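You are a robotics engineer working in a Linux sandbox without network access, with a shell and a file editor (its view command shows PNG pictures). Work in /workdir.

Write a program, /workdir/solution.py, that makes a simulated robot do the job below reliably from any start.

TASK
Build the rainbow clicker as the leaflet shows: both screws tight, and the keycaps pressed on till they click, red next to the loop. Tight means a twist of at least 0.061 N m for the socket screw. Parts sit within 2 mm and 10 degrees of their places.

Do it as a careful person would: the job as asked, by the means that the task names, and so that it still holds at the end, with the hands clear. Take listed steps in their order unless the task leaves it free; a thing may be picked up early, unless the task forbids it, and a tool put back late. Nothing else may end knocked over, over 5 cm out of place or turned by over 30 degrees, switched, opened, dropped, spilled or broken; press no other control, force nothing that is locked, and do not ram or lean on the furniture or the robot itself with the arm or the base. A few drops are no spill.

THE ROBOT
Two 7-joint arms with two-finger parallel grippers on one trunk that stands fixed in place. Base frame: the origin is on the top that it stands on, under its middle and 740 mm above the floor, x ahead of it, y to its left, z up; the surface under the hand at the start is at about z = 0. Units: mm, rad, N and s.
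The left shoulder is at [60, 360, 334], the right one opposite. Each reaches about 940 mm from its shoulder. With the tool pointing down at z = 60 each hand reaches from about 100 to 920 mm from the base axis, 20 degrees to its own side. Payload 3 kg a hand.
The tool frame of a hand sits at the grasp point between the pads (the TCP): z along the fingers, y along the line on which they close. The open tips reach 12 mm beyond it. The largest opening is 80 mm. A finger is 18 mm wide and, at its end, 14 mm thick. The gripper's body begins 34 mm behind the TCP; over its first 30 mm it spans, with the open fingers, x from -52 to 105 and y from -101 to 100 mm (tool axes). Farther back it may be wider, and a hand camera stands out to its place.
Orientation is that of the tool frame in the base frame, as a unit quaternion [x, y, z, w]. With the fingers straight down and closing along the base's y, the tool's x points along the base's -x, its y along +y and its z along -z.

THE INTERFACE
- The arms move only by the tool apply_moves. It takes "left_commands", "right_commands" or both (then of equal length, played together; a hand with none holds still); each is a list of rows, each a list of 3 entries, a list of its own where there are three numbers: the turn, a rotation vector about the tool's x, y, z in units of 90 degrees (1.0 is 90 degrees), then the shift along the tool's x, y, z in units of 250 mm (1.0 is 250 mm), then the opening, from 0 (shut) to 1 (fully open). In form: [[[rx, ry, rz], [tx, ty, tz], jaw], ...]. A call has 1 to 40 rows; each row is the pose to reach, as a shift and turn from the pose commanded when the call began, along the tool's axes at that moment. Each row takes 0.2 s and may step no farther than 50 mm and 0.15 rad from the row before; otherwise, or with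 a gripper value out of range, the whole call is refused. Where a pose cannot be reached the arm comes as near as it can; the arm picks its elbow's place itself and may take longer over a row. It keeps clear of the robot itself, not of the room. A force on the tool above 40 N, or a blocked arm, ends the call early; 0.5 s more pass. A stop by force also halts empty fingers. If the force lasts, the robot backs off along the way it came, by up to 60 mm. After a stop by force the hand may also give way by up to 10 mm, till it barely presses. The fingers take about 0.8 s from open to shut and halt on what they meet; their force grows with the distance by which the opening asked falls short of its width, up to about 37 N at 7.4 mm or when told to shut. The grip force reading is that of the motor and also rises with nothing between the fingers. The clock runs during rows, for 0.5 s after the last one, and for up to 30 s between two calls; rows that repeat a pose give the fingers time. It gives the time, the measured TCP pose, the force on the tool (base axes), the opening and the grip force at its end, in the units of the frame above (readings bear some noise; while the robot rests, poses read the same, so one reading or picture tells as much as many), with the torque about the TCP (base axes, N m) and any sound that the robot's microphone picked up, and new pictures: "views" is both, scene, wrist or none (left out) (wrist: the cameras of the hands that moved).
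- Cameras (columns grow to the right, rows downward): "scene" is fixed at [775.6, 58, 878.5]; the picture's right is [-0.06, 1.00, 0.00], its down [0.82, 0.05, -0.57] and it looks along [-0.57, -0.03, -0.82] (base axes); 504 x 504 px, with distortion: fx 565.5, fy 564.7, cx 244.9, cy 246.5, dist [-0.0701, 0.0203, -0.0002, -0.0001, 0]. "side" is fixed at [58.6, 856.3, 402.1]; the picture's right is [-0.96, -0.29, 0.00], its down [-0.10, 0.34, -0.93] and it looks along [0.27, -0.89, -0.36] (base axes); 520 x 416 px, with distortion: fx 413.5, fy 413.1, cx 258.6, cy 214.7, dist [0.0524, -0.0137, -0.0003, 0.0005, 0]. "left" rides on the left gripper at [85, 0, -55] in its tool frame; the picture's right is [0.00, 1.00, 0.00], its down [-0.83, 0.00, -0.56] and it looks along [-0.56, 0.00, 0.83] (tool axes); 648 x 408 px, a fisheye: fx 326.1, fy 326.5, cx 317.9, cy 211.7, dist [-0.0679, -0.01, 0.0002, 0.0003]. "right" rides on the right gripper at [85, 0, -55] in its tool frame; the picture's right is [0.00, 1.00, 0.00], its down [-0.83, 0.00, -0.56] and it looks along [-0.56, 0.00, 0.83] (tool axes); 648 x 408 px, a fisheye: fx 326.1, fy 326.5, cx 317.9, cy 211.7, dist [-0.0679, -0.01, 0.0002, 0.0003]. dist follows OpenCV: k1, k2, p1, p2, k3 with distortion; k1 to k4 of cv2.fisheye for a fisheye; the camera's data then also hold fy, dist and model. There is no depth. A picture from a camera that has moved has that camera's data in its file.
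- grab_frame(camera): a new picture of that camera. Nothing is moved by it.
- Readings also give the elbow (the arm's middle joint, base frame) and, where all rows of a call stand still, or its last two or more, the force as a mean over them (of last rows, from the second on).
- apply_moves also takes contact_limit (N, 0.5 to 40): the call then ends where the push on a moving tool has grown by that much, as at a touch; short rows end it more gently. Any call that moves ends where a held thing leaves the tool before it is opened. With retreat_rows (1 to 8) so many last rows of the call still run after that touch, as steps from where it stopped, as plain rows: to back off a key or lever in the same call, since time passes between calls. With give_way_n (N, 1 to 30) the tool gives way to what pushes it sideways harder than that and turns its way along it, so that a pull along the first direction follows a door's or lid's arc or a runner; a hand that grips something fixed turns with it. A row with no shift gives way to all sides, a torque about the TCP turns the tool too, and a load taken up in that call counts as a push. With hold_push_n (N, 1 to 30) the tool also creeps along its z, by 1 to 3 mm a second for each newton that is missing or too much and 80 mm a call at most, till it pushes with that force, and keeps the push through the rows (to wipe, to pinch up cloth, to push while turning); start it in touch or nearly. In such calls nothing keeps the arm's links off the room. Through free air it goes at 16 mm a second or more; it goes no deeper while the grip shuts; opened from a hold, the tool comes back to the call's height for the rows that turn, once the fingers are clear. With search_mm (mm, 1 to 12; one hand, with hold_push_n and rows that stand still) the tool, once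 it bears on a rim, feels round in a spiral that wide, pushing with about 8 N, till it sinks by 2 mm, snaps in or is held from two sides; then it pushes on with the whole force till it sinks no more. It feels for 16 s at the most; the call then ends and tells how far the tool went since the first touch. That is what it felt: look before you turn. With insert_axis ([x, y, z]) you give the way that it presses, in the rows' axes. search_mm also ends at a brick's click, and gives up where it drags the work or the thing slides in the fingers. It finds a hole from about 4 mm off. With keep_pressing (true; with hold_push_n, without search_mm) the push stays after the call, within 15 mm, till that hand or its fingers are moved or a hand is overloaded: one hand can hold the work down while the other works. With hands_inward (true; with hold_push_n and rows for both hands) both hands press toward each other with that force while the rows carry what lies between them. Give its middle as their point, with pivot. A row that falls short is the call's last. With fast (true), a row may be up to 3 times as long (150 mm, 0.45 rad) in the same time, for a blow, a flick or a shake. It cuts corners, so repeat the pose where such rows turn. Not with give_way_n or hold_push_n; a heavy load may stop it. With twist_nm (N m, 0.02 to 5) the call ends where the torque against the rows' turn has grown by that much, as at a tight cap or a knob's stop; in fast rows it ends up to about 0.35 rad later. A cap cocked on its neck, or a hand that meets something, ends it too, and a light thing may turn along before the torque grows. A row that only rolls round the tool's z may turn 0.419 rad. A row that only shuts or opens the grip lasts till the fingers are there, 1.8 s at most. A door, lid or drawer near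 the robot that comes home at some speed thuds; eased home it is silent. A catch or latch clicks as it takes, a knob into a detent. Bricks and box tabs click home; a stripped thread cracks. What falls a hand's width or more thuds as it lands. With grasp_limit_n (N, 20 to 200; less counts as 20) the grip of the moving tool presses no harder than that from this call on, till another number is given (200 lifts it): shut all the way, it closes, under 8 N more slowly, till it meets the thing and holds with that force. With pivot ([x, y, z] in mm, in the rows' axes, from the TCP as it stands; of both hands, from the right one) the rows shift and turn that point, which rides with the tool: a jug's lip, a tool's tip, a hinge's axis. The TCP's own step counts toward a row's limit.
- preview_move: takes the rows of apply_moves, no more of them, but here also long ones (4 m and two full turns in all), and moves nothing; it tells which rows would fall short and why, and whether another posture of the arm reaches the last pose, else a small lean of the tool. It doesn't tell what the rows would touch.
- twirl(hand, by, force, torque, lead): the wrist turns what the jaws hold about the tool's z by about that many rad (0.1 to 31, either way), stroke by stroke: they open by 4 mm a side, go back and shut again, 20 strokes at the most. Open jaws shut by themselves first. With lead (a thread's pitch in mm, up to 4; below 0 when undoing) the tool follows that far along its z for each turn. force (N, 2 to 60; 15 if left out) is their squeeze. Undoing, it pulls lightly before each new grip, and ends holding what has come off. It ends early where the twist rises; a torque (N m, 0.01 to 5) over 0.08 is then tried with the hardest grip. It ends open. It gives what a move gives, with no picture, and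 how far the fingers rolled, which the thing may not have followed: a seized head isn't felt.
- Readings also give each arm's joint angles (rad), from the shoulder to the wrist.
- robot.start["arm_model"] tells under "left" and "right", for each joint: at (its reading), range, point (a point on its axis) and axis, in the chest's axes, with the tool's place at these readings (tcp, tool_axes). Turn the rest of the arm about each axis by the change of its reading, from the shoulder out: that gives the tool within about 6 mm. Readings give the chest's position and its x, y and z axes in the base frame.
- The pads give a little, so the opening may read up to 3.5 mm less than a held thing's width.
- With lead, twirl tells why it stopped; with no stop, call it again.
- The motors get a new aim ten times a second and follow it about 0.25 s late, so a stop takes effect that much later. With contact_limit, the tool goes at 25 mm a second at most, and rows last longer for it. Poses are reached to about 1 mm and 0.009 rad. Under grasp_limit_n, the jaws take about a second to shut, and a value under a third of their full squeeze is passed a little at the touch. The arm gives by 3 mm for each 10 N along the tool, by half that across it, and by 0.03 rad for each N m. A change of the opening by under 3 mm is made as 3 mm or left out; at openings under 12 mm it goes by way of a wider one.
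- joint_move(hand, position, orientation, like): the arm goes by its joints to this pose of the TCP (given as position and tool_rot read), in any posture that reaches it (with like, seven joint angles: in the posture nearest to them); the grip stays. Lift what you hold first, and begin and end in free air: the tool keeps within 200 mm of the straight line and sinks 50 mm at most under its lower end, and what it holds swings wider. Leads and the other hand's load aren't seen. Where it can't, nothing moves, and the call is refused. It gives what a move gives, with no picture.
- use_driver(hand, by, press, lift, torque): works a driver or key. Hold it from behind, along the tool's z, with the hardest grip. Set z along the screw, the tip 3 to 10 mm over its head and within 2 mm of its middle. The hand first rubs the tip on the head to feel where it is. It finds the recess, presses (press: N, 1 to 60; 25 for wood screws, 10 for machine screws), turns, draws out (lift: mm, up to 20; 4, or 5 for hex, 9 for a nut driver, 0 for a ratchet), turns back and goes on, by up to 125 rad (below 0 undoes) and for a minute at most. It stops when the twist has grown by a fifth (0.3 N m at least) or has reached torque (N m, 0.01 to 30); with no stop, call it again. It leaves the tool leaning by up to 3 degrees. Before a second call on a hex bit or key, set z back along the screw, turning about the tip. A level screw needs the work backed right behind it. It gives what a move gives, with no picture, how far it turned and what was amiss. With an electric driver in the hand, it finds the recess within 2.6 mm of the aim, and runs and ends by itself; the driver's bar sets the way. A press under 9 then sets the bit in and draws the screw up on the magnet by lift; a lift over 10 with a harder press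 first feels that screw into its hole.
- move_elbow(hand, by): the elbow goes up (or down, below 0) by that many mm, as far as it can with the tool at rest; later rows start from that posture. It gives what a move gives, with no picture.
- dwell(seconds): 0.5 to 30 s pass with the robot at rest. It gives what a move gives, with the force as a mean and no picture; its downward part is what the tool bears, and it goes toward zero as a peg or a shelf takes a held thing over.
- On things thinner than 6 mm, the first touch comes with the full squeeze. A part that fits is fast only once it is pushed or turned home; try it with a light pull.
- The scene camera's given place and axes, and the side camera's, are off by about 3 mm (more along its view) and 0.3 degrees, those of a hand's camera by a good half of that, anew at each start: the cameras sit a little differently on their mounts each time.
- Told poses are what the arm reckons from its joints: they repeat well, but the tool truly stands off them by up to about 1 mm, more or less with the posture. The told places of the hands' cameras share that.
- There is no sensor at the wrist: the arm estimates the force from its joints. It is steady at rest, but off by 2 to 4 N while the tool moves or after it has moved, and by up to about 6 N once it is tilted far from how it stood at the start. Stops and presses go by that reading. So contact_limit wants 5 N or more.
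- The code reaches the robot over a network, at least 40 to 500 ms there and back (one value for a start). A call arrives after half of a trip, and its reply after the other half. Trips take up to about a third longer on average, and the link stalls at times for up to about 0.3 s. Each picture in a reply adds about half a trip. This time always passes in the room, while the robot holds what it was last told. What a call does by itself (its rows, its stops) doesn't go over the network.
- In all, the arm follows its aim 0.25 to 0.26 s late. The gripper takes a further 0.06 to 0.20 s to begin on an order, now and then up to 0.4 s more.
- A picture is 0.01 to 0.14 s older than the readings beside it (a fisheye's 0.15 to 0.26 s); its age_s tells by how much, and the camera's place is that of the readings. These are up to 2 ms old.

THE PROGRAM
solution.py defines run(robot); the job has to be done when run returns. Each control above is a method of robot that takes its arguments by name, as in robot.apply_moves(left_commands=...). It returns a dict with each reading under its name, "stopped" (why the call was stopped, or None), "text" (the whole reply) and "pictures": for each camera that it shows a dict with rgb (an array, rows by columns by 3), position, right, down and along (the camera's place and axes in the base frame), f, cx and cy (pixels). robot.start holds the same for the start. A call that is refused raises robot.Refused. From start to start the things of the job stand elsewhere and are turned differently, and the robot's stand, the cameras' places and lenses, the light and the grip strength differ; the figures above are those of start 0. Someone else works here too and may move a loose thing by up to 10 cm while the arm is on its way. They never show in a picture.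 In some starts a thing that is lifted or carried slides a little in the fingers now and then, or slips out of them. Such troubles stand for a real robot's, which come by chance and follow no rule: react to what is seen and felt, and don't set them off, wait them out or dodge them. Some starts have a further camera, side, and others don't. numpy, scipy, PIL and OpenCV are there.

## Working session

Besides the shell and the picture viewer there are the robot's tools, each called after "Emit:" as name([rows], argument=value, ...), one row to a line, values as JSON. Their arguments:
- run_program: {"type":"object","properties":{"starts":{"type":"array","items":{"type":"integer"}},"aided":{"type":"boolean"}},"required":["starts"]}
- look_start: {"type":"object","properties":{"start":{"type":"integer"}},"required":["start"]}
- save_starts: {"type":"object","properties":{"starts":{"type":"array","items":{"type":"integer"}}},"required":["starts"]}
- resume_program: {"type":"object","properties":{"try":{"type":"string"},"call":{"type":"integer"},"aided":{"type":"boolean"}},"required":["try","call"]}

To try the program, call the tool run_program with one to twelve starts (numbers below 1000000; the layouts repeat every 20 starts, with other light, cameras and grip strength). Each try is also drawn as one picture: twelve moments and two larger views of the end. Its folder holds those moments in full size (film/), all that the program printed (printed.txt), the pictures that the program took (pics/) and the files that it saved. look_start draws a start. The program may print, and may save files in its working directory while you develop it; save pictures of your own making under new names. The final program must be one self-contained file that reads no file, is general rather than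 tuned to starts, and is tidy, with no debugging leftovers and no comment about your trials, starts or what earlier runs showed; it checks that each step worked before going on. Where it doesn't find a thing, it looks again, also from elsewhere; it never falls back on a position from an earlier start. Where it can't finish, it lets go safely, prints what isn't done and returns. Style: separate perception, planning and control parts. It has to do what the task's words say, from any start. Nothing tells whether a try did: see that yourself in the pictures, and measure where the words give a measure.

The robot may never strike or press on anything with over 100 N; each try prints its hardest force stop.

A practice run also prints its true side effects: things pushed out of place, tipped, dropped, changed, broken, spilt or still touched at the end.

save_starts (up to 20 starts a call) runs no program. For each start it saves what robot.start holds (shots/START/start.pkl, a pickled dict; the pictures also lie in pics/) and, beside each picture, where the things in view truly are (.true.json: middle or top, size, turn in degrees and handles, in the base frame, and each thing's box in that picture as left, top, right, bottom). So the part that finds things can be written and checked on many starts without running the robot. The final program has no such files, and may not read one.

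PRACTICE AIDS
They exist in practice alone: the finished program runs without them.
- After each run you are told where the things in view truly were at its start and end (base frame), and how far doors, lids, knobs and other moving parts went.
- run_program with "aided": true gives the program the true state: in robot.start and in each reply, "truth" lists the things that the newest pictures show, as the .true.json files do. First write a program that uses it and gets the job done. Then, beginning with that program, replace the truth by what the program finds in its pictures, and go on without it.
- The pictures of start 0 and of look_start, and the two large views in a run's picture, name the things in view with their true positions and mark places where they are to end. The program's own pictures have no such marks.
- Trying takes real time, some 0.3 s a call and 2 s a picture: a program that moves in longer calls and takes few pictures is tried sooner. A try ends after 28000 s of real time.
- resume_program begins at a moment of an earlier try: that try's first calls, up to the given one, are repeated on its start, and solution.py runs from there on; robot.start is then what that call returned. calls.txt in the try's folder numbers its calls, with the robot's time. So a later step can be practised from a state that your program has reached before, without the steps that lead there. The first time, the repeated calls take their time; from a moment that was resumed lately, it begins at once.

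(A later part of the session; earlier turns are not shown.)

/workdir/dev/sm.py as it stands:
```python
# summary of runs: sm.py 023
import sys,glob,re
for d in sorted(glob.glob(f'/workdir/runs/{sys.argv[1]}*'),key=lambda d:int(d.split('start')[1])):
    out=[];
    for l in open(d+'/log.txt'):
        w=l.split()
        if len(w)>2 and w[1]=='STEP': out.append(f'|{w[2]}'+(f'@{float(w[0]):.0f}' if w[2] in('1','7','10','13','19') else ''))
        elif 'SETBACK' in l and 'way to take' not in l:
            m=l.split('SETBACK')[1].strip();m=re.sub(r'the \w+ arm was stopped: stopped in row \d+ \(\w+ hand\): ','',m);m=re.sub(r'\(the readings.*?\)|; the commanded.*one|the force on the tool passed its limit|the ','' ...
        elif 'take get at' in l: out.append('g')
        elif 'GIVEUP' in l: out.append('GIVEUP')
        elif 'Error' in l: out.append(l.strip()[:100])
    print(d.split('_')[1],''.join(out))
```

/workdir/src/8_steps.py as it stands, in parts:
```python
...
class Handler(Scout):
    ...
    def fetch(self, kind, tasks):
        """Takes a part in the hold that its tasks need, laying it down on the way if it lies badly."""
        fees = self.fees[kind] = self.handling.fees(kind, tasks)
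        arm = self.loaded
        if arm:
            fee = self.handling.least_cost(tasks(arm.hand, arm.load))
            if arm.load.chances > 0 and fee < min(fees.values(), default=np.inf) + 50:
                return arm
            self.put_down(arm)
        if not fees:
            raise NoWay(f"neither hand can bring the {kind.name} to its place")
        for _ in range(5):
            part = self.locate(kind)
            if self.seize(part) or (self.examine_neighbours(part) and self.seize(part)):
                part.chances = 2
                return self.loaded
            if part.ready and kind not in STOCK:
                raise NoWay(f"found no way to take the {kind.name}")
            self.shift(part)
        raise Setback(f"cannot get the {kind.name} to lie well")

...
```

```bash
cd /workdir && python dev/sm.py 047 | sed 's/found no way/NW/g; s/+++++*/+*/g' | cut -c1-700; cat dev/g.sh dev/t.sh dev/ed.py
```

```text
start52 |0|1@112g[missed switch v23]|2|3|4|5[NW to get at switch v55]+++g[missed switch v61]|6[NW to park v86][right arm cannot get out of way v86][cannot find switch v138]GIVEUP|7@1111|8g|9gg[case is not where it was v201]|10@1432|11|12|13@1749|14|15|16[NW to bring green keycap to its place v235]|17|18[purple keycap does not click v250]+[purple keycap does not sit in its place v263]+*GIVEUP|19@2529|20
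start53 |0|1@94|2|3|4g|5|6g|7@427|8g|9g|10@652|11|12|13@1047g|14g|15|16|17g|18|19@1492|20
start62 |0|1@106|2|3|4[NW to park v36][left arm cannot get out of way v36][right arm fell short v38]g|5g|6|7@480|8g|9g|10@737|11[held thing left tool v97][cannot find screwdriver v165]|12|13@1530g|14g|15|16|17g|18|19@1969|20
start64 |0|1@98|2|3|4|5[NW to bring switch to its place v42][NW to lay switch down v42]|6|7@504|8g|9|10@692|11|12|13@1100|14|15|16|17g|18|19@1468|20
start65 |0|1@109|2g|3|4[NW to park v41][left arm cannot get out of way v41]|5|6gg|7@721|8g|9g|10@981|11|12|13@1374|14[NW to bring orange keycap to its place v115]|15|16|17g|18g|19@1810|20
start67 |0|1@102|2gg|3gg|4gg|5[left arm was stopped: stopped (left hand): held thing left tool v63]g|6|7@775|8|9g|10@949|11|12|13@1285|14g|15|16|17g|18|19@1856|20
start71 |0|1@93|2|3|4|5|6g|7@424|8g|9g|10@661|11|12|13@1007|14g|15|16|17g|18|19@1335|20
start72 |0|1@140|2g|3|4g[missed switch v46]|5|6g|7@745|8g|9g[held thing left tool v103]|10@1086[held thing left tool v119][cannot find screwdriver v190]GIVEUP|11[cannot find screwdriver v278]GIVEUP|12[cannot find screwdriver v371]GIVEUPif _S['t'] - _S.get('begun', 1e9) > 520: raise TimeoutErrorTimeoutError
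start73 |0|1@159|2|3|4|5[switch is no longer where it was v40]|6|7@494|8g|9g|10@755|11[key misses screw v91]+g++GIVEUP|12[cannot find screwdriver v215]GIVEUP|13@1982g|14g|15|16g|17g|18|19@2673[cannot find screwdriver v374]GIVEUPif _S['t'] - _S.get('begun', 1e9) > 520: raise TimeoutErrorTimeoutError
start77 |0|1@115|2|3|4[NW to bring switch to its place v35][switch is no longer where it was v38]|5g|6g|7@679|8g|9g|10@916|11|12|13@1281|14[NW to bring orange keycap to its place v105]|15|16|17[blue keycap does not click v125][case is not where it was v129][cannot find case v132][force on tool changed by as much as was asked; commanded pose now lies on row's line, as far along as tool got v132]++GIVEUP+++|18[cannot find case v138][force on tool changed by as much as was asked; commanded pose now lies on row's line, as far along as tool got v138]+++GIVEUP+++|19@1907[force on tool changed by as much as was asked; commanded pose now lies on row's line, as far along as tool got v144][cannot find
start78 |0|1@123|2[switch has slid in fingers v26]|3[held thing left tool v34]|4|5[NW to park v53][left arm cannot get out of way v53]g|6[NW to park v63][left arm cannot get out of way v63]+*GIVEUP|7@616[NW to park v63][left arm cannot get out of way v63]+*GIVEUP|8[NW to park v63][left arm cannot get out of way v63]+*GIVEUP
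start96 |0|1@106|2|3|4[NW to get at switch v34]+++[cannot get at switch v34]gg|5|6g|7@554|8|9g|10@750|11|12|13@1129|14[NW to bring orange keycap to its place v100]|15|16|17g[held thing left tool v118]|18|19@1538|20
#!/bin/bash
# g.sh run_start pattern before after [count] [width]
grep -m${5:-1} -B${3:-3} -A${4:-1} -- "$2" /workdir/runs/${1%%:*}_start${1##*:}/log.txt | sed -E 's/ +/ /g; s/\[ /[/g; s/ \]/]/g' | cut -c1-${6:-190}
#!/bin/bash
# t.sh run:start from to [width]
awk -v a=$2 -v b=$3 '{t=$1+0; if(t>m)m=t} m>=a && m<=b' /workdir/runs/${1%%:*}_start${1##*:}/log.txt | sed -E 's/ +/ /g; s/\[ /[/g; s/ \]/]/g; s/ tw .* by//; s/array//g; s/ cpu[0-2]\..//; s/ the / /g' | cut -c1-${4:-130}
import glob
def rep(old,new,count=1):
    hits=[f for f in glob.glob('/workdir/src/*.py') if old in open(f).read()]
    assert len(hits)==1,(len(hits),old[:80])
    s=open(hits[0]).read();assert count==0 or s.count(old)==count,(s.count(old),old[:80]);open(hits[0],'w').write(s.replace(old,new))
def span(start,end,new):
    """replace from start up to (not including) end"""
    hits=[f for f in glob.glob('/workdir/src/*.py') if start in open(f).read()]
    assert len(hits)==1,(len(hits),start)
    s=open(hits[0]).read();assert s.count(start)==1,start;a=s.index(start);b=s.index(end,a+len(start)) if end else len(s);open(hits[0],'w').write(s[:a]+new+s[b:])
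```

```bash
cd /workdir && cat src/3_parts.py
```

```text
# ======================================================================================
# Perception: the loose parts
# ======================================================================================

@dataclass(eq=False)
class Kind:
    """What all parts of one sort share."""
    name: str
    shape: Shape
    cues: list  # what it is spotted by: a paint, the heights where that may lie, its size and its weight
    convincing: float  # the agreement with pictures from which it counts as found
    middle: np.ndarray
    waist: np.ndarray  # where it is gripped to be laid down elsewhere
    holds: list  # the poses in the hand in which it can be built in or used, the best first
    width: float  # across those holds
    faces: int  # how often it looks the same round its axis; 0 if it is round
    rests: tuple  # the tilts at which it lies on a level top: the one to take it from, then each a regrasp farther
    leans: tuple = ()  # groups of tilts at which it may lean on something

    @cached_property
    def corners(self):
        return np.vstack([corners for _, corners in self.shape.solids])

    def boxes(self, pose, margin=0.0):
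        return [Box(pose, corners.min(0), corners.max(0), margin) for _, corners in self.shape.solids]

    def posed(self, place, axes):
        return Pose(place - axes @ self.middle, axes)

    def standing(self, pose, floor):
        """The pose moved up or down till the part touches a floor."""
        return pose.shifted(UP * (floor - pose(self.corners)[:, 2].min()))


def hanging(depth, tilts=(0,)):
    """The poses, in a hand at some tilts, of an upright part whose origin is that far below the grasp point."""
    return [Pose(UP * depth, tool_axes(0, tilt * DEG)).inverse for tilt in tilts]


SWITCH_BODY = [("black", square(11.6, 0), square(14, 1.2), square(14, 5))]
SWITCH_TOP = [("black", square(15.8, 5), square(15.8, 5.8)),
              ("grey", square(13.9, 5.8), square(13.9, 10.5), square(12, 11.6))]
SWITCH_STEM = [("stem", square(6.5, 11.6), square(6.5, 15.4)), ("stem", ring(2, 15.4, 8), ring(2, 18.6, 8))]
SWITCH = Kind(
    "switch", Shape(SWITCH_BODY + SWITCH_TOP + SWITCH_STEM, pitch=1.2),
    [("stem", (4, 9, 14), 7, 0.7), ("black", (4, 10), 15, 0.7)],
    convincing=0.3, middle=UP * 9.3, waist=UP * 8, holds=hanging(19.4) + hanging(20.6, (12, -12)),
    width=13.9, faces=4, rests=(0, 100, 123), leans=((18, 36), (56, 114)))
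SCREW = Kind(
    "screw", Shape([("steel", ring(2.3, 0), ring(2.3, 12)), ("steel", ring(4.05, 12), ring(4.05, 16.8))], pitch=1.0),
    [("steel", (4,), 12, 1)], convincing=0.25, middle=UP * 10, waist=UP * 14.4,
    holds=[Pose([4.0, 0, 10.1]) @ hold for hold in hanging(14.4, [50])], width=8.1, faces=0,
    rests=(80, 180), leans=((0, 20, 35, 50), (65, 80, 95), (110, 125, 140)))
CAPS = [Kind(
    f"{colour} keycap",
    Shape([(colour, square(21, 0, 2.8), square(21.8, 1, 2.8), square(21.1, 11.5, 2.8), square(19, 13, 2.3))],
          [square(20.2, 12.4, 2.5)]),
    [(colour, (8,), 22, 1)], convincing=0.45, middle=UP * 6.5, waist=UP * 7,
    holds=hanging(15) + hanging(16, (12, -12)), width=21.8, faces=4,
    rests=(0, 92, 180), leans=((15, 28), (42, 60))) for colour in CAP_COLOURS]
TOP_PLATE = Kind(
    "top plate", PLATE, [("teal", (6, 15), 38, 1)], convincing=0.3, middle=UP * -3, waist=UP * -3, holds=hanging(6.5),
    width=38, faces=2, rests=(0,), leans=((0, 10),))
DRIVER = Kind(
    "screwdriver",
    Shape([("plain", ring(1.9, 0), ring(2.2, 43.7)), ("plain", ring(8.2, 104.6), ring(8.2, 105.3)),
           ("handle", hexagon(8.3, 43.7), hexagon(13.6, 53.7), hexagon(13.6, 99.3), hexagon(10.1, 104.6))]),
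    [("handle", (12,), 24, 1)], convincing=0.3, middle=UP * 75, waist=UP * 85, holds=hanging(85, (0, -20, -38)),
    width=24, faces=6, rests=(0, 90))
# How many small parts of each kind lie about, the easiest to tell first.
STOCK = {**dict.fromkeys(CAPS, 1), SWITCH: len(POCKETS), SCREW: len(SCREW_HOLES)}


@dataclass(eq=False)
class Part:
    """A part on the table, in a hand or built in."""
    kind: Kind
    pose: Pose
    backing: float = 0.0  # how many views show something like it there
    measured: bool = False
    flat: bool = False
    held: Pose = None  # its pose in the hand
    seat: Pose = None  # its pose in the case
    clicked: bool = False
    chances: int = 0  # how often it may still be tried in the hold that it is in

    @property
    def place(self):
        return self.pose(self.kind.middle)

    @property
    def ready(self):
        """Whether it lies so that it can be taken in the hold in which it is built in."""
        return self.kind is TOP_PLATE or (self.flat and abs(self.pose.tilt - self.kind.rests[0] * DEG) < 0.1)


def standing_out(kind, seat, surface):
    """The solids of a part in a seat, as far as they stand above a surface."""
    return [(paint, np.maximum(seat(corners), [-np.inf, -np.inf, surface]))
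            for paint, corners in kind.shape.solids if seat(corners)[:, 2].max() > surface + 0.5]


def clicker_shape(parts, surface):
    """What shows of the case and of those parts that are built in, in the case's frame."""
    solids = [solid for part in parts if part.seat for solid in standing_out(part.kind, part.seat, surface)]
    return plate_shape(surface, solids) if surface else case_shape(solids)


def apart(case, other):
    """How far the screw holes lie apart in two poses of the case."""
    ends = lattice(SCREW_HOLES, [0], [0])
    return norm((case(ends) - other(ends))[:, :2], axis=1).mean()


def fit_case(views, shape, expected, span=12):
    """The pose of the case, or None. It counts as moved only where that fits clearly better."""
    fits = [align(views, shape, sweep(views, shape, expected, reach), LEVEL, (2, 2, 1.5)) for reach in (1.5, span)]
    case = max(fits, key=lambda fit: agreement(views, shape, fit)[0] - 0.05 * (apart(fit, expected) > 3))
    return case if edge_share(views, shape, case) > 0.35 else None


def screw_shows(view, case, seat):
    """Whether the top plate is hidden just where a screw in this seat would hide it."""
    across = np.arange(-9, 9.1, 0.5)
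    patch = lattice(across, 2 * across, [0])
    points = case(patch[norm(patch, axis=1) > 3.3] + [*seat.p[:2], PLATE_SEAT])
    points = points[view.sees(points)]
    hulls = SCREW.shape.hulls(view, case @ seat)
    depth = depth_inside(hulls[0][2], view.project(points)) / view.scale(points)
    teal = view.read(view.paint("teal"), points)
    behind, beside = teal[depth > 0.6], teal[(depth < -1.5) & (depth > -5)]
    return min(len(behind), len(beside)) > 30 and beside.mean() - behind.mean() > 0.5


TABLE = ((-90, 640), (-570, 570))


def spots(views, paint, ground, heights, size, blinds):
    """How surely the views show a patch of a paint, of about that size, over each point of a 2 mm grid."""
    total = weight = 0.0
    for view in views:
        sure = view.glitter() if paint == "steel" else view.tint(paint)
        shown = np.float32(cv2.erode(view.uncovered(blinds), np.ones((7, 7) if paint == "steel" else (3, 3))))
        pixels = np.float32([view.project(ground + UP * height) for height in heights])
        nearness = np.float32(view.scale(ground) ** 0.5)
        total += nearness * view.sample(np.float32(sure) * shown, pixels)
        weight += nearness * view.sample(shown, pixels)
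    sure = np.max([cv2.GaussianBlur(layer, (0, 0), size / 8) for layer in total / (weight + 0.05 * len(views))], 0)
    return sure - cv2.morphologyEx(sure, cv2.MORPH_OPEN, np.ones((size // 2 + 9,) * 2))


def sightings(views, kind, world, around=(0, 0), span=1000):
    """Places on the table, up to a span from a point, that show something like the part, with how surely they do."""
    xs, ys = (np.arange(max(low, at - span), min(high, at + span), 2.0) for at, (low, high) in zip(around, TABLE))
    ground = lattice(xs, ys, [0]).reshape(len(xs), len(ys), 3)
    ground[..., 2] = world.floor(ground, [TOP_PLATE.boxes(plate.pose)[0] for plate in world.loose(TOP_PLATE)])
    sure = sum(share * spots(views, paint, ground, heights, size, world.blinds(kind, paint))
               for paint, heights, size, share in kind.cues)
    if any(paint not in PAINTS for paint, *_ in kind.cues):
        sure[np.any([box.distance(ground) < 15 for box in world.base_plates], 0)] *= 0.7
    peaks = (sure >= cv2.dilate(sure, np.ones((15, 15)))) & (sure > 0.2)
    return sorted(zip(ground[peaks] + UP * np.mean(kind.cues[0][1]), sure[peaks]), key=lambda entry: -entry[1])


def attitudes(kind, tilts, spun):
    """Axes for a part at some tilts (degrees), toward all headings and, if spun, all round its own axis."""
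    period = 360 / kind.faces if kind.faces else 1
    for tilt in tilts:
        if tilt % 180 == 0:
            angles = lattice([0], [tilt], np.arange(0, period, 11.25))
        elif spun and kind.faces:
            angles = lattice(np.arange(0, 360, 30), [tilt], np.arange(0, period, 22.5))
        else:
            angles = lattice(np.arange(0, 360, 15), [tilt], [0])
        yield from (leaning(*triple) for triple in angles * DEG)


def refit(views, kind, pose):
    """The pose of a part that should be about where it is expected, and how well the views bear it out."""
    if kind is TOP_PLATE:
        pose = align(views, PLATE, sweep(views, PLATE, pose), LEVEL)
        return pose, edge_share(views, PLATE, pose) - 0.2
    if kind is DRIVER and pose.tilt < 0.2:
        upright = Pose(pose(UP * 18), leaning(pose.yaw))
        leans = lattice(*[np.linspace(-0.06, 0.06, 7)] * 2, [-0.3, 0, 0.3])
        pose, = search(views, kind.shape, [upright @ Pose(R=turn(lean)) @ Pose(-UP * 18) for lean in leans], NO_SHIFT)
    pose = align(views, kind.shape, pose, LEVEL)
    return pose, agreement(views, kind.shape, pose)[0]


def along_sight(pose, eye, height):
    """A pose moved along the line of sight through its origin till that is at a height."""
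    return pose.shifted((pose.p - eye) * (height - pose.p[2]) / (pose.p[2] - eye[2]))


def fit_driver(view, expected):
    """The pose of the held screwdriver. One camera can hardly tell how far off it is, so that stays as expected."""
    def best_near(starts):
        fits = [align([view], DRIVER.shape, start @ Pose(R=leaning(spin)), (8, 1, 8, 0.01, 0.1, 0.01),
                      (12, 10, 8, 6, 4, 3, 2, 2), view.tool.levelled().R) for start in starts for spin in (0, 30 * DEG)]
        return max(fits, key=lambda fit: score(fit) - min(0.1, 0.02 * norm(fit.p - expected.p)))

    def score(fit):
        return agreement([view], DRIVER.shape, fit)[0]

    pose = best_near([expected])
    if score(pose) < DRIVER.convincing + 0.1:
        slips = lattice([-7, 0, 7], [0], np.arange(-12, 25, 6), [0], np.arange(-0.9, 0.91, 0.1), [0])
        slid = [view.tool.nudged(slip) @ view.tool.inverse @ expected for slip in slips]
        pose = best_near([expected, *search([view], DRIVER.shape, slid, NO_SHIFT, keep=3)])
    if score(pose) < DRIVER.convincing:
        return None
    if norm(pose.p - expected.p) < 5 and norm(expected.twist_to(pose)[3:]) < 3.5 * DEG:
        return expected
    near = abs(pose.p[2] - expected.p[2]) < 8 and norm(pose.p - expected.p) < 20
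    return along_sight(pose, view.camera.p, expected.p[2]) if near else pose


def fit_tip(view, pose):
    """The screwdriver's pose, shifted to where its key stands out against the top plate: across it, then along it."""
    red, green, _ = cv2.split(view.smooth)
    along, across, _ = view.tool.levelled().R.T
    steps = np.arange(-14, 14.01, 0.1)
    scans = view.read(view.smooth, pose(lattice([0], [0], np.arange(0, 18.0)))[:, None] + np.outer(steps, across))
    edges = np.sqrt(norm(np.gradient(scans, axis=1), axis=2)).mean(0)
    pairs = np.max([np.roll(edges, half) * np.roll(edges, -half) for half in range(18, 24)], 0)
    pose = pose.shifted(across * steps[(pairs * (np.abs(steps) < 3.5)).argmax()])
    scan = view.read(green - red, pose.p + np.outer([-0.6, 0, 0.6], across)[:, None] + np.outer(steps, along)).mean(0)
    rises = scan[10:] - np.maximum.accumulate(scan)[:-10]
    return pose.shifted(along * (steps[rises.argmax() + 5] - 1.7))


def fit_hold(view, kind, held):
    """The pose of a part that was taken in a known hold, or None if it has left that hold."""
    expected = view.tool @ held
    draw = partial(align, [view], kind.shape, axes=view.tool.levelled().R)
    if kind is DRIVER:
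        return fit_driver(view, expected)
    if kind is TOP_PLATE:
        pose = draw(sweep([view], PLATE, expected), (3, 1, 1, 0.02, 0.1, 0.02), (6, 4, 3, 2, 2, 1.5))
    else:
        pose = draw(expected, (1, 0.2, 1, 1e-3, 1e-3, 1e-3) if kind is SCREW else (3, 1, 0.01, 1e-4, 1e-4, 1e-4))
        if norm(pose.p - expected.p) > 2:
            return None
    glossy = kind in CAPS  # seen from so low, its top mirrors the room
    return pose if agreement([view], kind.shape, pose)[0] > (-0.05 if glossy else kind.convincing / 2) else None


def fit_plate(views, floor):
    """The pose of the top plate wherever it has come to lie, and how well the views bear it out."""
    poses = filter(None, [spot_plate(views, floor + height) for height in (6, 10, 15, 22)])
    poses = [align(views, PLATE, sweep(views, PLATE, pose), FREE, (8, 6, 4, 3, 2, 2)) for pose in poses]
    return max([refit(views, TOP_PLATE, pose) for pose in poses], key=lambda fit: fit[1], default=(None, 0))


def right_way_up(views, kind, pose):
    """A keycap's pose or, where the dark socket of its underside shows on the other face, that turned over."""
    doubt = 0.0
    for view, (height, outward) in itertools.product(views, ((0, -1), (2 * kind.middle[2], 1))):
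        facing = outward * unit(pose.inverse(view.camera.p) - UP * height)[2]
        if facing > 0.25 and view.sees(pose(UP * height)) and agreement([view], kind.shape, pose)[0] > 0.2:
            middle, face = (view.read(view.smooth, pose(ring(radius, height))).max(1) for radius in (1, 5.5))
            doubt += facing * outward * (1 if middle.min() < 0.8 * np.median(face) else -1)
    return kind.posed(pose(kind.middle), pose.R @ turn([np.pi, 0, 0])) if doubt > 0 else pose


def fit_part(views, kind, place, world):
    """The pose of a part near a place, how well the views bear it out, and whether it lies flat."""
    if kind is TOP_PLATE:
        return *fit_plate(views, world.floor(place)), True
    shape, across = kind.shape, np.arange(-7.5, 7.6, kind.shape.pitch)
    fits = []
    for tilt, floor in lattice(kind.rests, np.unique(world.floor(place + ring(10, 0)))):
        poses = [kind.standing(kind.posed(place, axes), floor) for axes in attitudes(kind, [tilt], False)]
        for pose in search(views, shape, poses, lattice(across, across, [0]), keep=3):
            pose = align(views, shape, pose, LEVEL)
            flat = world.bears(kind, pose, floor)
            doubt = 0.1 * (not flat) + 0.04 * (tilt != kind.rests[0])
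            fits.append((pose, agreement(views, shape, pose)[0] - doubt, flat))
    if world.uneven(place) or max(fit[1] for fit in fits) < kind.convincing + 0.15:
        for tilts in kind.leans:
            poses = [kind.posed(place, axes) for axes in attitudes(kind, tilts, True)]
            poses = search(views, shape, poses, lattice(across, across, across[::2]), keep=8)
            for pose in search(views, shape, poses, lattice(*[np.arange(-1, 1.1, 0.5)] * 3), keep=2):
                pose = align(views, shape, pose)
                doubt = 0.06 if world.props(kind, pose) else 0.2
                fits.append((pose, agreement(views, shape, pose)[0] - doubt, False))
    pose, score, flat = max(fits, key=lambda fit: fit[1])
    return right_way_up(views, kind, pose) if kind in CAPS else pose, score, flat
```

```bash
cd /workdir && dev/g.sh 047:72 "STEP 10" 0 34 1 170; echo ------; dev/g.sh 047:73 "key misses" 14 40 1 170
```

```text
1085.8 STEP 10 tighten -94.0 real 1076
1088.5 take see the screwdriver left c3 [334.61 -72.84 135.45] y-30.0 t180.0 [1.1 0.2 -0.1 2.4 0. 0.6 -2.7] cpu0.1
1094.5 take see the screwdriver left c3 [369.25 -72.84 135.45] y-150.0 t180.0 [1.7 0.3 -0.7 2.3 0.4 0.6 1.2] cpu0.1
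1108.6 take take the screwdriver right c0 [352.27 -82.4 90.45] y30.6 t160.0 [0.6 0.1 0.1 2.5 0.1 0.9 -3.] cpu0.1
1109.5 pick v119 d [0.48 0.32 0.] [-0. 0. 1.4] ag0.70 es0.62 TRUE [1.1 -0.4 -0.1] y-88.0 t0
1119.6 grip 23.4 [-1.2 1.1 0.8] 31.9
1121.2 STOP right the held thing left the tool None [-1. 0.4 0.4] 0.0
1121.2 SETBACK the right arm was stopped: stopped in row 5 (right hand): the held thing left the tool; the commanded pose is now the measured one v119
1142.0 fit_case v122 [-0.52 -0.56 0.02] ag0.66 es0.83
1150.0 take see the screwdriver right c3 [372.41 -83.12 135.45] y180.0 t180.0 [0.6 0. 0.1 2.7 0. 0.5 0.7] cpu0.1
1153.7 take see the screwdriver right c3 [342.41 -65.8 135.45] y-60.0 t180.0 [0.7 -0. 0.1 2.7 0. 0.5 -1.3] cpu0.1
1154.6 fit screwdriver [123, 124] [265.15 -17.05 17.22] y-16.6 t90.0 s-0.04 True TRUE [40.7 -37.8 40.8] y-89.0 t2
1156.8 take see the screwdriver right c0 [336.41 -14.3 55.08] y-90.0 t150.0 [1. 0.4 0. 2.2 -0.4 0.9 -0.3] cpu0.0
1162.0 take see the screwdriver right c41 [297.56 -0.41 111.52] y60.0 t165.0 [0.6 0.2 0.4 2.4 -0.1 0.8 -3.1] cpu0.1
1169.7 take see the screwdriver right c16 [386.78 -153.27 98.18] y150.0 t150.0 [0.3 0.2 0.2 2.5 0.6 0.8 0.5] cpu0.4
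1176.7 take see the screwdriver right c41 [407.12 -169.97 103.52] y30.0 t165.0 [0.3 0.1 0.2 2.6 -0. 0.7 -3.1] cpu0.2
1181.7 take see the screwdriver right c0 [220. -10.3 55.08] y-60.0 t150.0 [0.7 0.4 0.6 2.5 -0.8 0.9 -0.2] cpu0.2
1185.4 take see the screwdriver right c28 [238.01 -51.66 75.75] y30.0 t165.0 [-0.2 0.3 1.1 2.7 -0.4 0.6 -2.4] cpu0.1
1226.1 take see the screwdriver left c1 [189.55 -30. 65.39] y180.0 t165.0 [0.4 0.3 0.8 2.6 0. 0.4 1.1] cpu0.1
1232.3 take see the screwdriver left c8 [136. -30. 72.45] y-0.0 t180.0 [0.2 0.4 1. 2.6 -0.9 0.4 -1.1] cpu0.1
1233.2 fit screwdriver [139, 140] [162.15 40.48 17.22] y-13.3 t90.0 s-0.21 True 
1239.1 take see the screwdriver left c1 [189.55 -30. 65.39] y180.0 t165.0 [0.4 0.3 0.7 2.6 0.1 0.4 1.1] cpu0.1
1245.3 take see the screwdriver left c7 [136. -30. 72.45] y-0.0 t180.0 [0.2 0.4 1. 2.7 -0.9 0.4 -1.1] cpu0.1
1246.2 fit screwdriver [141, 142] [165.92 -98.04 17.22] y100.9 t90.0 s-0.21 True 
1252.1 take see the screwdriver left c1 [191.55 -30. 65.39] y180.0 t165.0 [0.4 0.3 0.7 2.6 0.1 0.4 1.1] cpu0.1
1258.3 take see the screwdriver left c8 [138. -30. 72.45] y-0.0 t180.0 [0.2 0.4 1. 2.6 -0.9 0.4 -1.1] cpu0.1
1259.2 fit screwdriver [143, 144] [161.56 -113.04 17.22] y-101.3 t90.0 s-0.22 True 
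1265.1 take see the screwdriver left c1 [191.55 -30. 65.39] y180.0 t165.0 [0.4 0.3 0.7 2.6 0. 0.4 1.1] cpu0.2
1271.3 take see the screwdriver left c7 [138. -30. 72.45] y-0.0 t180.0 [0.2 0.4 1. 2.6 -0.9 0.4 -1.1] cpu0.1
1272.2 fit screwdriver [145, 146] [161.6 -105.7 17.22] y-121.8 t90.0 s-0.21 True 
1278.3 take see the screwdriver left c1 [191.55 -30. 65.39] y180.0 t165.0 [0.4 0.3 0.7 2.6 0.1 0.4 1.1] cpu0.2
1284.6 take see the screwdriver left c8 [138. -30. 72.45] y-0.0 t180.0 [0.2 0.4 1. 2.7 -0.9 0.4 -1.1] cpu0.1
1285.5 fit screwdriver [147, 148] [178.75 40.99 17.22] y79.5 t90.0 s-0.22 True 
1291.4 take see the screwdriver left c1 [191.55 -30. 65.39] y180.0 t165.0 [0.4 0.3 0.7 2.6 0. 0.4 1.1] cpu0.2
1297.7 take see the screwdriver left c8 [138. -30. 72.45] y-0.0 t180.0 [0.2 0.4 1. 2.6 -0.9 0.4 -1.1] cpu0.1
------
 969.4 take see the screwdriver right c2 [404.22 -354.69 101.92] y-150.0 t135.0 [-0.2 0.3 0.3 2.4 -0.4 1.3 -0.1] cpu0.1
 974.2 take see the screwdriver right c5 [448.58 -447.59 87.35] y120.0 t120.0 [-0.5 0.5 0.1 2.1 0.5 1.5 0.3] cpu0.1
 980.9 take take the screwdriver right c64 [377.64 -420.36 87.11] y-29.1 t144.0 [-0.7 0.1 0.4 2.5 0.1 1.1 -3.] cpu0.1
 981.7 pick v89 d [-0.12 -0.25 0.] [-0. -0.1 -1.5] ag0.62 es0.53 TRUE [1. -0.3 -0.7] y-89.0 t3
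 987.8 grip 23.4 [0.4 -0.6 3.4] 31.7
 993.4 take bring the screwdriver to its place right c130 [244.88 -281.39 112.05] y-24.0 t142.1 [-0.2 -0.3 0.8 2.9 0.1 1.1 -3.5] cpu0.3
 994.2 fit_driver v90 (array([0. , -0.24, 0.]), array([4. , -2.4, -0.1]), 'TRUE [2.9 3. 0.1] y-15.0 t1')
 994.2 fit_case v90 [-0.62 -1.27 0.14] ag0.32 es0.78
 998.4 press 6.5 went 6.7 to 111.03 [-0.6 -0.8 1.8] 23.4
1000.9 press 6.5 went 2.7 to 108.33 [-0.7 -0.4 6.3] 23.4
1003.5 fit_case v91 [-0.22 0.03 -0.26] ag0.43 es0.83
1003.5 tip [52.22 0.24 67.18] -> [52.35 0.04 67.1]
1009.7 spin [94.1 0.6 15.5] 16.9 -> [94.2 1.6 14.9] [-0. 0. 17.] tw 0.25 0.13 by 1.2 
1015.3 spin [93. 1.8 15.7] 18.8 -> [94.9 2.3 15.5] [-0. 1. 18.] tw 0.19 0.07 by 1.2 
1019.4 SETBACK the key misses the screw v91
1028.1 change True 8s
1029.6 take bring the screwdriver to its place right c65 [248.64 -284.87 111.8] y-38.8 t137.4 [1.3 -0.3 -0.5 3. -0.7 1.2 -3.4] cpu0.8
1030.4 fit_driver v92 (array([-7.22, -0.37, 0.]), array([-3.4, 1.8, -0.1]), 'TRUE [-0. 5.3 0.7] y30.0 t7')
1030.4 fit_case v92 [0. 0.86 0.17] ag0.22 es0.74
1034.5 press 6.5 went 7.0 to 111.73 [-0.5 0.3 0.7] 23.4
1036.9 press 6.5 went 4.2 to 107.53 [-1.6 -0.2 6.] 23.4
1039.6 fit_case v93 [-0.18 0.16 -0.26] ag0.38 es0.89
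1039.6 tip [47.03 0.42 71.99] -> [47.81 0.31 69.39]
1049.0 spin [94. 0.4 15.3] 17.9 -> [95.2 0.9 14.4] [1. -1. 15.] tw 0.26 0.04 by 2.25 
1059.5 spin [92.9 0.4 15.5] 19.8 -> [96.1 2.2 14.7] [-0. -4. 20.] tw 0.08 0.05 by 2.25 
1068.7 spin [93.6 1.1 15.1] 14.6 -> [95.4 2.2 14.1] [-0. -3. 16.] tw -0.01 0.08 by 2.25 
1074.7 SETBACK the key misses the screw v93
1084.2 take reach the holder right c-9 [386.16 -424.11 86.22] y-29.1 t141.3 [0.8 0.2 -1.1 2.5 0.3 1.3 -3.2] cpu0.1
1085.0 fit_driver v94 (array([-1.79, -0.61, 0.]), array([-1.6, 1.3, 30.1]), 'TRUE [0.1 0.4 0.8] y-89.0 t8')
1085.0 stow v94 d [0.03 -0.01 -0.] [-0. -0. -5.7] ag0.70 es0.79 
1091.9 press 4.89 went 4.4 to 118.53 [-1. 0.3 2.3] 23.4
1093.7 STOP right the force on the tool changed by as much as was asked None [-1.2 -0.5 1.9] 23.4
1093.7 press 25.49 went 2.9 to 115.63 [-1.2 -0.5 1.9] 23.4
1097.3 press 5.89 went 5.7 to 118.23 [0.4 -1. 2.4] 23.4
1099.1 STOP right the force on the tool changed by as much as was asked None [-0.5 0.1 2.3] 23.4
1099.1 press 25.19 went 3.3 to 114.93 [-0.5 0.1 2.3] 23.4
1102.9 press 5.29 went 5.3 to 118.03 [-1. -1.7 3.2] 23.4
1104.9 STOP right the force on the tool changed by as much as was asked None [-0.2 -1.3 2.9] 23.4
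1104.9 press 24.99 went 4.9 to 113.13 [-0.2 -1.3 2.9] 23.4
1109.3 press 5.49 went 5.5 to 118.03 [-0.5 -0.7 2.7] 23.4
1112.6 press 24.99 went 24.7 to 93.33 [-3.4 -0.3 5.8] 23.4
1115.0 press 12 went 12.2 to 81.13 [-4.1 0.9 5.8] 23.4
1116.4 HEARD right None thud, thud [1.3 0.9 2.8] 32.5
1123.2 take see the screwdriver right c2 [448.31 -446.22 101.87] y120.0 t135.0 [0.8 0.9 -1.2 2.2 1.1 1.8 -0.1] cpu0.3
1124.0 elbow [0.78 0.94 -1.25 2.21 1.06 1.75 -0.14] [-0.26 0.35 -0.14 2.29 0.51 1.24 0.28]
1128.9 take see the screwdriver right c3 [402.82 -422.8 132.12] y180.0 t180.0 [-0.2 -0.2 -0. 2.9 -0. 0.4 -0.2] cpu0.2
1133.3 take see the screwdriver right c0 [523.23 -457.61 43.8] y120.0 t150.0 [-0.3 0.5 -0. 2.2 0.5 0.9 0.4] cpu0.1
1137.9 take see the screwdriver right c41 [539.67 -477.5 100.24] y-120.0 t165.0 [-0.5 0.3 0.3 2.4 0.5 0.4 -1.8] cpu0.1
1138.7 fit screwdriver [97, 98] [500.17 -369.74 5.94] y87.8 t90.0 s0.36 True TRUE [-1.6 3.4 -0.9] y4.0 t90
1140.9 take see the screwdriver right c51 [464.12 -367.24 105.17] y-150.0 t180.0 [0. 0.1 -0. 2.7 0. 0.4 -0.5] cpu0.1
1141.7 fit screwdriver [97, 98, 99] [500.26 -369.43 5.94] y-91.8 t90.0 s0.39 True TRUE [-1.6 3.1 -0.9] y4.0 t90
1145.8 take see the screwdriver right c52 [506.82 -481.8 105.17] y-0.0 t180.0 [-0.1 0.2 -0.2 2.5 0.1 0.4 -3.5] cpu0.1
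1146.7 fit screwdriver [97, 98, 99, 100] [500.33 -367.48 5.94] y91.1 t90.0 s0.43 True TRUE [-1.8 1.1 -0.9] y4.0 t90
1146.7 SETBACK found no way to take the screwdriver v100
1152.3 take get at the screwdriver right c117 [500.98 -447.88 10.44] y-89.5 t180.0 [0. 0.4 -0.2 2.5 0.2 0.3 -1.9] cpu0.1
```

```bash
cd /workdir && dev/t.sh 047:73 755 790 170; echo ...; dev/t.sh 047:73 920 970 170; echo ...;  dev/t.sh 047:73 1146 1330 170 | head -50
```

```text
 759.8 take see screwdriver right c4 [370.73 -348.8 87.35] y-120.0 t120.0 [0.4 0.4 -0. 2.5 -0.6 1.3 -0.2]
 765.3 take see screwdriver right c3 [409.7 -471.12 87.35] y120.0 t120.0 [-0.1 0.5 -0.4 2.2 0.6 1.6 0.1]
 769.4 take take screwdriver right c23 [381.1 -421.44 87.17] y147.7 t180.0 [0. -0.2 -0.2 3. -0.1 0.4 0.5]
 770.2 pick v83 d [0.14 -0.28 -0.] [-0. 0. 2.2] ag0.77 es0.71 TRUE [-0.1 0.1 -0.8] y-89.0 t0
 778.7 grip 23.5 [0.7 0.8 3.1] 31.5
...
 922.2 spin [-94.1 -0.5 7.7] 3.8 -> [-94.2 -0.3 7.7] [1. 0. 4.] 0.41 STOP
 923.7 spin [-94.2 -0.3 7.7] 3.8 -> [-94.5 0.5 7.9] [-1. 0. 1.] 0.23 STOP
 931.5 spin [-94.2 0.3 9.5] 12.6 -> [-94.9 -0.5 7.8] [1. -0. 0.] 0.85 STOP
 932.7 spin [-94.9 -0.5 7.8] 0.3 -> [-94.8 -0.2 7.8] [1. -1. 1.] 0.13 STOP
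 937.2 STEP 11 tighten 94.0 real 1070
 937.2 elbow [2.05 -0.63 -1.32 2.88 -1.01 0.75 -3.06] [1.52 -0.29 -0.65 2.94 -0.4 0.47 -3.47]
 951.4 take reach holder right c-9 [380.63 -420.95 88.] y150.5 t179.8 [-0.3 -0.3 0.1 3. 0.1 0.5 0.3]
 952.2 fit_driver v86 (([0., 0., 0.]), ([0., 0., 0.]), 'TRUE [-0.4 0.5 1.] y-89.0 t1')
 952.2 stow v86 d [-0.37 -0.24 -0.] [0. -0. -2.4] ag0.38 es0.71 
 955.8 press 5.6 went 5.8 to 119.63 [0.7 -0.2 1.2] 23.4
 959.0 press 24.8 went 24.7 to 94.93 [-0.5 -0.8 1.6] 23.4
 962.2 press 12 went 10.9 to 84.03 [-0.6 0.4 4.5] 23.4
 969.4 take see screwdriver right c2 [404.22 -354.69 101.92] y-150.0 t135.0 [-0.2 0.3 0.3 2.4 -0.4 1.3 -0.1]
...
1146.7 fit screwdriver [97, 98, 99, 100] [500.33 -367.48 5.94] y91.1 t90.0 s0.43 True TRUE [-1.8 1.1 -0.9] y4.0 t90
1146.7 SETBACK found no way to take screwdriver v100
1152.3 take get at screwdriver right c117 [500.98 -447.88 10.44] y-89.5 t180.0 [0. 0.4 -0.2 2.5 0.2 0.3 -1.9]
1153.2 pick v101 d [-0.04 0.06 -0.] [0.1 0. -0.] ag0.35 es0.29 TRUE [-1.8 1.1 -0.9] y4.0 t90
1158.3 grip 25.6 [0.7 -0.4 1.4] 31.9
1164.0 take reach holder right c-9 [380.85 -416.96 82.69] y90.5 t89.9 [0.5 0.4 -0. 2.6 -1.1 1.6 -0.2]
1164.9 fit_driver v102 (([-1.42, -0.5 , 0.]), ([0.9, -0.3, 29.9]), 'TRUE [-0.1 -0.5 -0.4] y0.0 t1')
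1164.9 stow v102 d [0. 0. 0.] [0. 0. 0.] ag0.11 es0.00 
1168.5 press 5.51 went 5.2 to 114.83 [0.7 -1.2 0.7] 25.6
1171.7 press 25.31 went 26.0 to 88.83 [-0.2 0.2 3.2] 25.6
1174.9 press 12 went 8.4 to 80.43 [-0.2 -0.9 1.2] 25.6
1181.2 take see screwdriver right c4 [369.51 -348.76 87.34] y-120.0 t120.0 [0.4 0.4 0. 2.5 -0.6 1.3 -0.2]
1186.8 take see screwdriver right c3 [408.48 -471.08 87.34] y120.0 t120.0 [-0.2 0.5 -0.4 2.2 0.6 1.5 0.1]
1194.9 take take screwdriver right c64 [381.11 -421.77 87.15] y0.6 t141.4 [-0.1 0.1 -0. 2.5 -0.1 1.2 -3.2]
1195.7 pick v105 d [0.7 -0.12 0.] [0. 0.1 1.6] ag0.69 es0.35 TRUE [2. 0.2 -0.7] y0.0 t0
1201.8 grip 23.4 [-0.6 0.4 1.3] 32.7
1206.5 take bring screwdriver to its place right c130 [244.22 -280.35 112.32] y-24.0 t142.1 [0.2 -0.2 0.3 2.9 -0.1 1.1 -3.3]
1207.2 fit_driver v106 (([0.14, -0.68, 0.]), ([3.9, -2.5, -0.1]), 'TRUE [3.1 2.8 -0.7] y45.0 t0')
1207.2 fit_case v106 [0.3 -1.05 0.26] ag0.30 es0.81
1211.5 press 6.5 went 7.1 to 111.03 [0.5 -1.4 1.4] 23.4
1214.0 press 6.5 went 2.5 to 108.53 [-0.2 -1.5 1.3] 23.4
1216.6 fit_case v107 [0.1 0.75 -0.28] ag0.42 es0.81
1216.6 tip [52.5 0.68 67.29] -> [52.47 0.68 67.18]
1222.0 spin [94.2 0.5 12.9] 9.6 -> [94.4 -0. 12.7] [-3. 1. 12.] 1.2 
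1227.5 spin [93.8 0.5 14.1] 14.1 -> [94.5 0.9 12.5] [-0. -3. 13.] 1.21 
1233.7 spin [93.1 1.3 13.8] 11.8 -> [94.5 1.7 12.2] [1. -2. 7.] 1.2 
1239.9 spin [93.2 1.7 14.4] 19.5 -> [94.5 1.8 14.2] [0. -1. 20.] 1.21 
1245.4 spin [94.1 1.8 14.2] 17.7 -> [94.6 2.6 13.7] [0. -1. 14.] 1.2 
1250.0 SETBACK key misses screw v107
1255.1 take bring screwdriver to its place right c65 [249.26 -284.63 111.96] y-38.7 t137.6 [0.4 -0.3 0.4 3. -0.4 1. -3.6]
1255.9 fit_driver v108 (([-10.01, -0.08, 0.]), ([-4.4, 2.3, -0.1]), 'TRUE [0.1 6.1 0.6] y90.0 t8')
1255.9 fit_case v108 [-0.38 0.13 -0.32] ag0.22 es0.81
1260.0 press 6.5 went 6.4 to 112.23 [0.1 -0.5 1.9] 23.4
1262.4 press 6.5 went 4.6 to 107.63 [0. -0.7 5.8] 23.4
1265.0 fit_case v109 [-0.27 -0.3 0.13] ag0.37 es0.91
1265.0 tip [45.09 0.78 73.94] -> [46.49 0.55 70.38]
1273.4 spin [94.4 1. 12.3] 8.7 -> [95.1 1.1 11.9] [-3. -1. 8.] 2.26 
1280.4 spin [93.1 0.7 12.] 8.8 -> [95.4 1.2 11.4] [-0. -2. 9.] 2.25 
1287.5 spin [93.1 0.1 14.4] 22.0 -> [95.6 1.6 13.2] [1. -4. 22.] 2.25 
1295.4 spin [95.5 0.7 10.3] 5.0 -> [94. 0.7 9.] [-2. -1. 0.] 2.24 
1301.2 SETBACK key misses screw v109
1303.0 elbow [1.75 -0.55 -1.14 2.98 -0.96 1.28 -3.19] [1.21 -0.32 -0.51 3.02 -0.71 1.05 -3.39]
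1312.3 take reach holder right c-9 [386.05 -424.12 86.31] y-29.0 t142.5 [1. 0.2 -1.2 2.5 0.4 1.3 -3.2]
1313.1 fit_driver v110 (([0., 0., 0.]), ([0., 0., 0.]), 'TRUE [1. 0.4 -0.3] y-29.0 t7')
1313.1 stow v110 d [0.17 -0.18 -0.] [-0. -0. -4.7] ag0.72 es0.78 
1317.5 press 5.99 went 6.2 to 117.93 [0.1 -2.1 2.1] 23.4
1319.2 STOP right force on tool changed by as much as was asked None [0.8 -1.1 3.2] 23.4
1319.2 press 24.79 went 1.2 to 116.73 [0.8 -1.1 3.2] 23.4
1322.8 press 5.69 went 5.7 to 118.13 [-0.3 -0.5 1.3] 23.4
1324.4 STOP right force on tool changed by as much as was asked None [-1.4 -1.1 2.] 23.4
```

```bash
cd /workdir && cat dev/fv.py; cat dev/off.py; cat dev/rs.py; dev/t.sh 047:73 778 830 170
```

```text
# usage: fv.py run cols scale [crop=x0,y0,x1,y1] n n n   (n or run:n)
exec(open('dev/dv.py').read())
a=sys.argv[1:];run,cols,sc=a[0],int(a[1]),float(a[2]);a=a[3:];box=(0,0,648,408)
if a[0].startswith('crop='): box=tuple(map(int,a[0][5:].split(',')));a=a[1:]
ims=[]
for x in a:
    d,n=x.split(':') if ':' in x else ('',x); d='runs/'+run+(f'_start{d}' if d else '');n=int(n);v=ld(d,n);F=[]
    try:
        f=open(d+'/fits.pkl','rb')
        while 1: F.append(pickle.load(f))
    except (EOFError,FileNotFoundError): pass
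    im=v.rgb[box[1]:box[3],box[0]:box[2]];im=im*min(2.5,215/np.percentile(im,97))
    im=np.clip(cv2.resize(im,None,fx=sc,fy=sc,interpolation=cv2.INTER_CUBIC),0,255).astype(np.uint8)
    for m,fr,so,ma,pi,p,R in F:
        if m==n:
            sh=Shape();sh.solids,sh.marks,sh.pitch=so,ma,pi;P=Pose(p,R)
            for _,_,px,_ in sh.lines(v,P,sh.hulls(v,P)):
                for q in px: cv2.circle(im,tuple(np.int32(np.round((q-box[:2]+.5)*sc-.5))),int(sc>1.5),(255,255,0) if 'case' in fr else (255,0,255),-1)
    cv2.putText(im,x,(2,14),0,.5,(255,0,0));ims.append(im)
mont(ims,cols)
exec(open('/workdir/dev/dv.py').read())
sys.path.insert(0,'/workdir/dev')
from census import census
def chains(s=0):
    st=pickle.load(open(f'/workdir/shots/{s}/start.pkl','rb'))
    chest=Pose(st["chest position"],turn(turn_vector(np.transpose(st["chest axes"]))))
    return {h:Chain(st["arm_model"][h],chest) for h in HANDS}
KINDS={k.name:k for k in [SWITCH,SCREW,TOP_PLATE,DRIVER]+CAPS}
def dec(x):
    if isinstance(x,tuple) and x[0]=='K': return KINDS[x[1]]
    if isinstance(x,tuple) and x[0]=='O': o=object.__new__(globals()[x[1]]); vars(o).update({k:dec(v) for k,v in x[2].items()}); return o
    return [dec(v) for v in x] if isinstance(x,list) else x
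def P(p): return f"{p.p.round()} y{p.yaw/DEG:.0f} t{p.tilt/DEG:.0f}" if p else None
def synth(s):
    T=census()[s];by=lambda n:[t for t in T if n in t['name']]
    d=by('top plate')[0];kit=Pose([*d['centre'][:2],d['centre'][2]+3],leaning(d['yaw']*DEG))@Pose(-PLATE_REST);tb=kit.p[2]-8
    L=by('leaflet');lf=Pose([*kit([0,270,0])[:2],tb],leaning(0,LEAFLET_LEAN))
    if L:
        R=leaning(wrap(L[0]['yaw']*DEG,np.pi/2),LEAFLET_LEAN);lf=Pose(np.array(L[0]['centre'])-R[:,2]*152,R)
    cl=[Box(Pose([*t['centre'][:2],0]),(-90,-90,tb),(90,90,70),3) for t in by('shirt')][:2]
    w=World(kit,lf,cl);w.parts=[Part(TOP_PLATE,kit@Pose(PLATE_REST),measured=True,flat=True),Part(DRIVER,w.holder,measured=True,flat=True)]
    for nm,ks in(('key switch',[SWITCH]*6),('socket screw',[SCREW]*2),('keycap',CAPS)):
        for t,k in zip(by(nm),ks):
            c=np.array(t['centre']);mid=UP*(k.corners[:,2].max()/2);best=[]
            for h in np.arange(0,360,90 if t['tilt'] in(0,80,100,123,92) else 15):
                R=leaning((t['yaw']+h)*DEG,t['tilt']*DEG,-h*DEG);p=Pose(c-R@mid,R)
                best.append((min(0,Boxes(w.floors+w.fixtures).gap(Boxes(k.boxes(BASE)),p)+1.5),-h,p))
            p=max(best,key=lambda b:b[:2])[2];flat=min(abs(t['tilt']-r) for r in k.rests)<2
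            if flat: p=k.standing(p,w.floor(c))
            w.parts.append(Part(k,p,1,True,flat))
    return w,Handling(Planner(chains(s),w))
# usage: rs.py try step [end]  -> builds solution.py for resuming, prints the call number
import sys,pickle,os
d='/workdir/runs/'+sys.argv[1];raw=open(f'{d}/s{sys.argv[2]}.pkl','rb').read();t=pickle.loads(raw)['t']
open('/tmp/resume.py','w').write(f'RESUME=({raw!r},{sys.argv[3] if len(sys.argv)>3 else None})\n')
os.system('/workdir/build.sh dev/hooks.py /tmp/resume.py '+' '.join(sys.argv[4:]))
L=[l.split() for l in open(d+'/calls.txt') if l[0].isdigit()]
print(t,[l for l in L if abs(float(l[1])-t)<.3])
 778.7 grip 23.5 [0.7 0.8 3.1] 31.5
 792.3 take bring screwdriver to its place right c32 [242.89 -93.3 112.6] y-159.0 t179.8 [1.9 -0.5 -1.2 2.9 -0.8 0.6 -3.2]
 793.1 fit_driver v84 (([0., 0., 0.]), ([0., 0., 0.]), 'TRUE [-0.2 1.2 -0.3] y-150.0 t0')
 793.1 fit_case v84 [0.25 -0.27 -0.09] ag0.49 es0.92
 797.2 press 6.5 went 6.2 to 112.03 [1.8 -1.2 1.5] 23.4
 799.6 press 6.5 went 2.7 to 109.33 [-0.3 0.8 5.3] 23.4
 802.3 fit_case v85 [-0.02 0.08 0.14] ag0.36 es0.94
 802.3 tip [-0.2 -0. 85.63] -> [-0.12 -0.1 85.83]
 809.9 spin [-93.8 -0.1 15.8] 16.4 -> [-94.6 1.1 14.7] [-1. -4. 13.] 4.35 
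 822.4 spin [-94.9 1.1 16.1] 19.4 -> [-96.3 3.9 15.8] [2. -0. 14.] 4.35 
```

```bash
cd /workdir && dev/t.sh 047:73 822 922 170; python dev/fv.py 047 2 1.3 73:90 73:91 73:92 73:93
```

```text
 822.4 spin [-94.9 1.1 16.1] 19.4 -> [-96.3 3.9 15.8] [2. -0. 14.] 4.35 
 832.3 spin [-94.1 -0.3 14.7] 17.3 -> [-94.1 -0.9 12.1] [-0. 1. 5.] 4.35 
 843.3 spin [-93.9 -0.9 12.4] 8.3 -> [-93.8 -0.6 11.4] [-2. 0. 3.] 4.35 
 853.4 spin [-93.9 -0.9 11.7] 10.3 -> [-93.8 -0.3 11.1] [0. -0. 4.] 4.35 
 865.5 spin [-93.7 -1. 11.] 9.3 -> [-94.5 -0.1 10.3] [0. -1. 7.] 4.35 
 878.0 spin [-95. -0.1 13.4] 18.2 -> [-94.5 0.6 10.9] [1. -4. 11.] 4.34 
 890.8 spin [-93.6 -1.1 9.5] 6.7 -> [-93.9 -0.1 8.9] [3. 0. 1.] 4.34 
 903.8 spin [-94. -0.3 9.1] 8.4 -> [-94.2 -0.2 8.2] [2. -2. 6.] 4.34 
 915.5 spin [-94.1 -0.9 8.5] 6.5 -> [-94. -0.3 7.9] [1. -0. 4.] 4.34 
```

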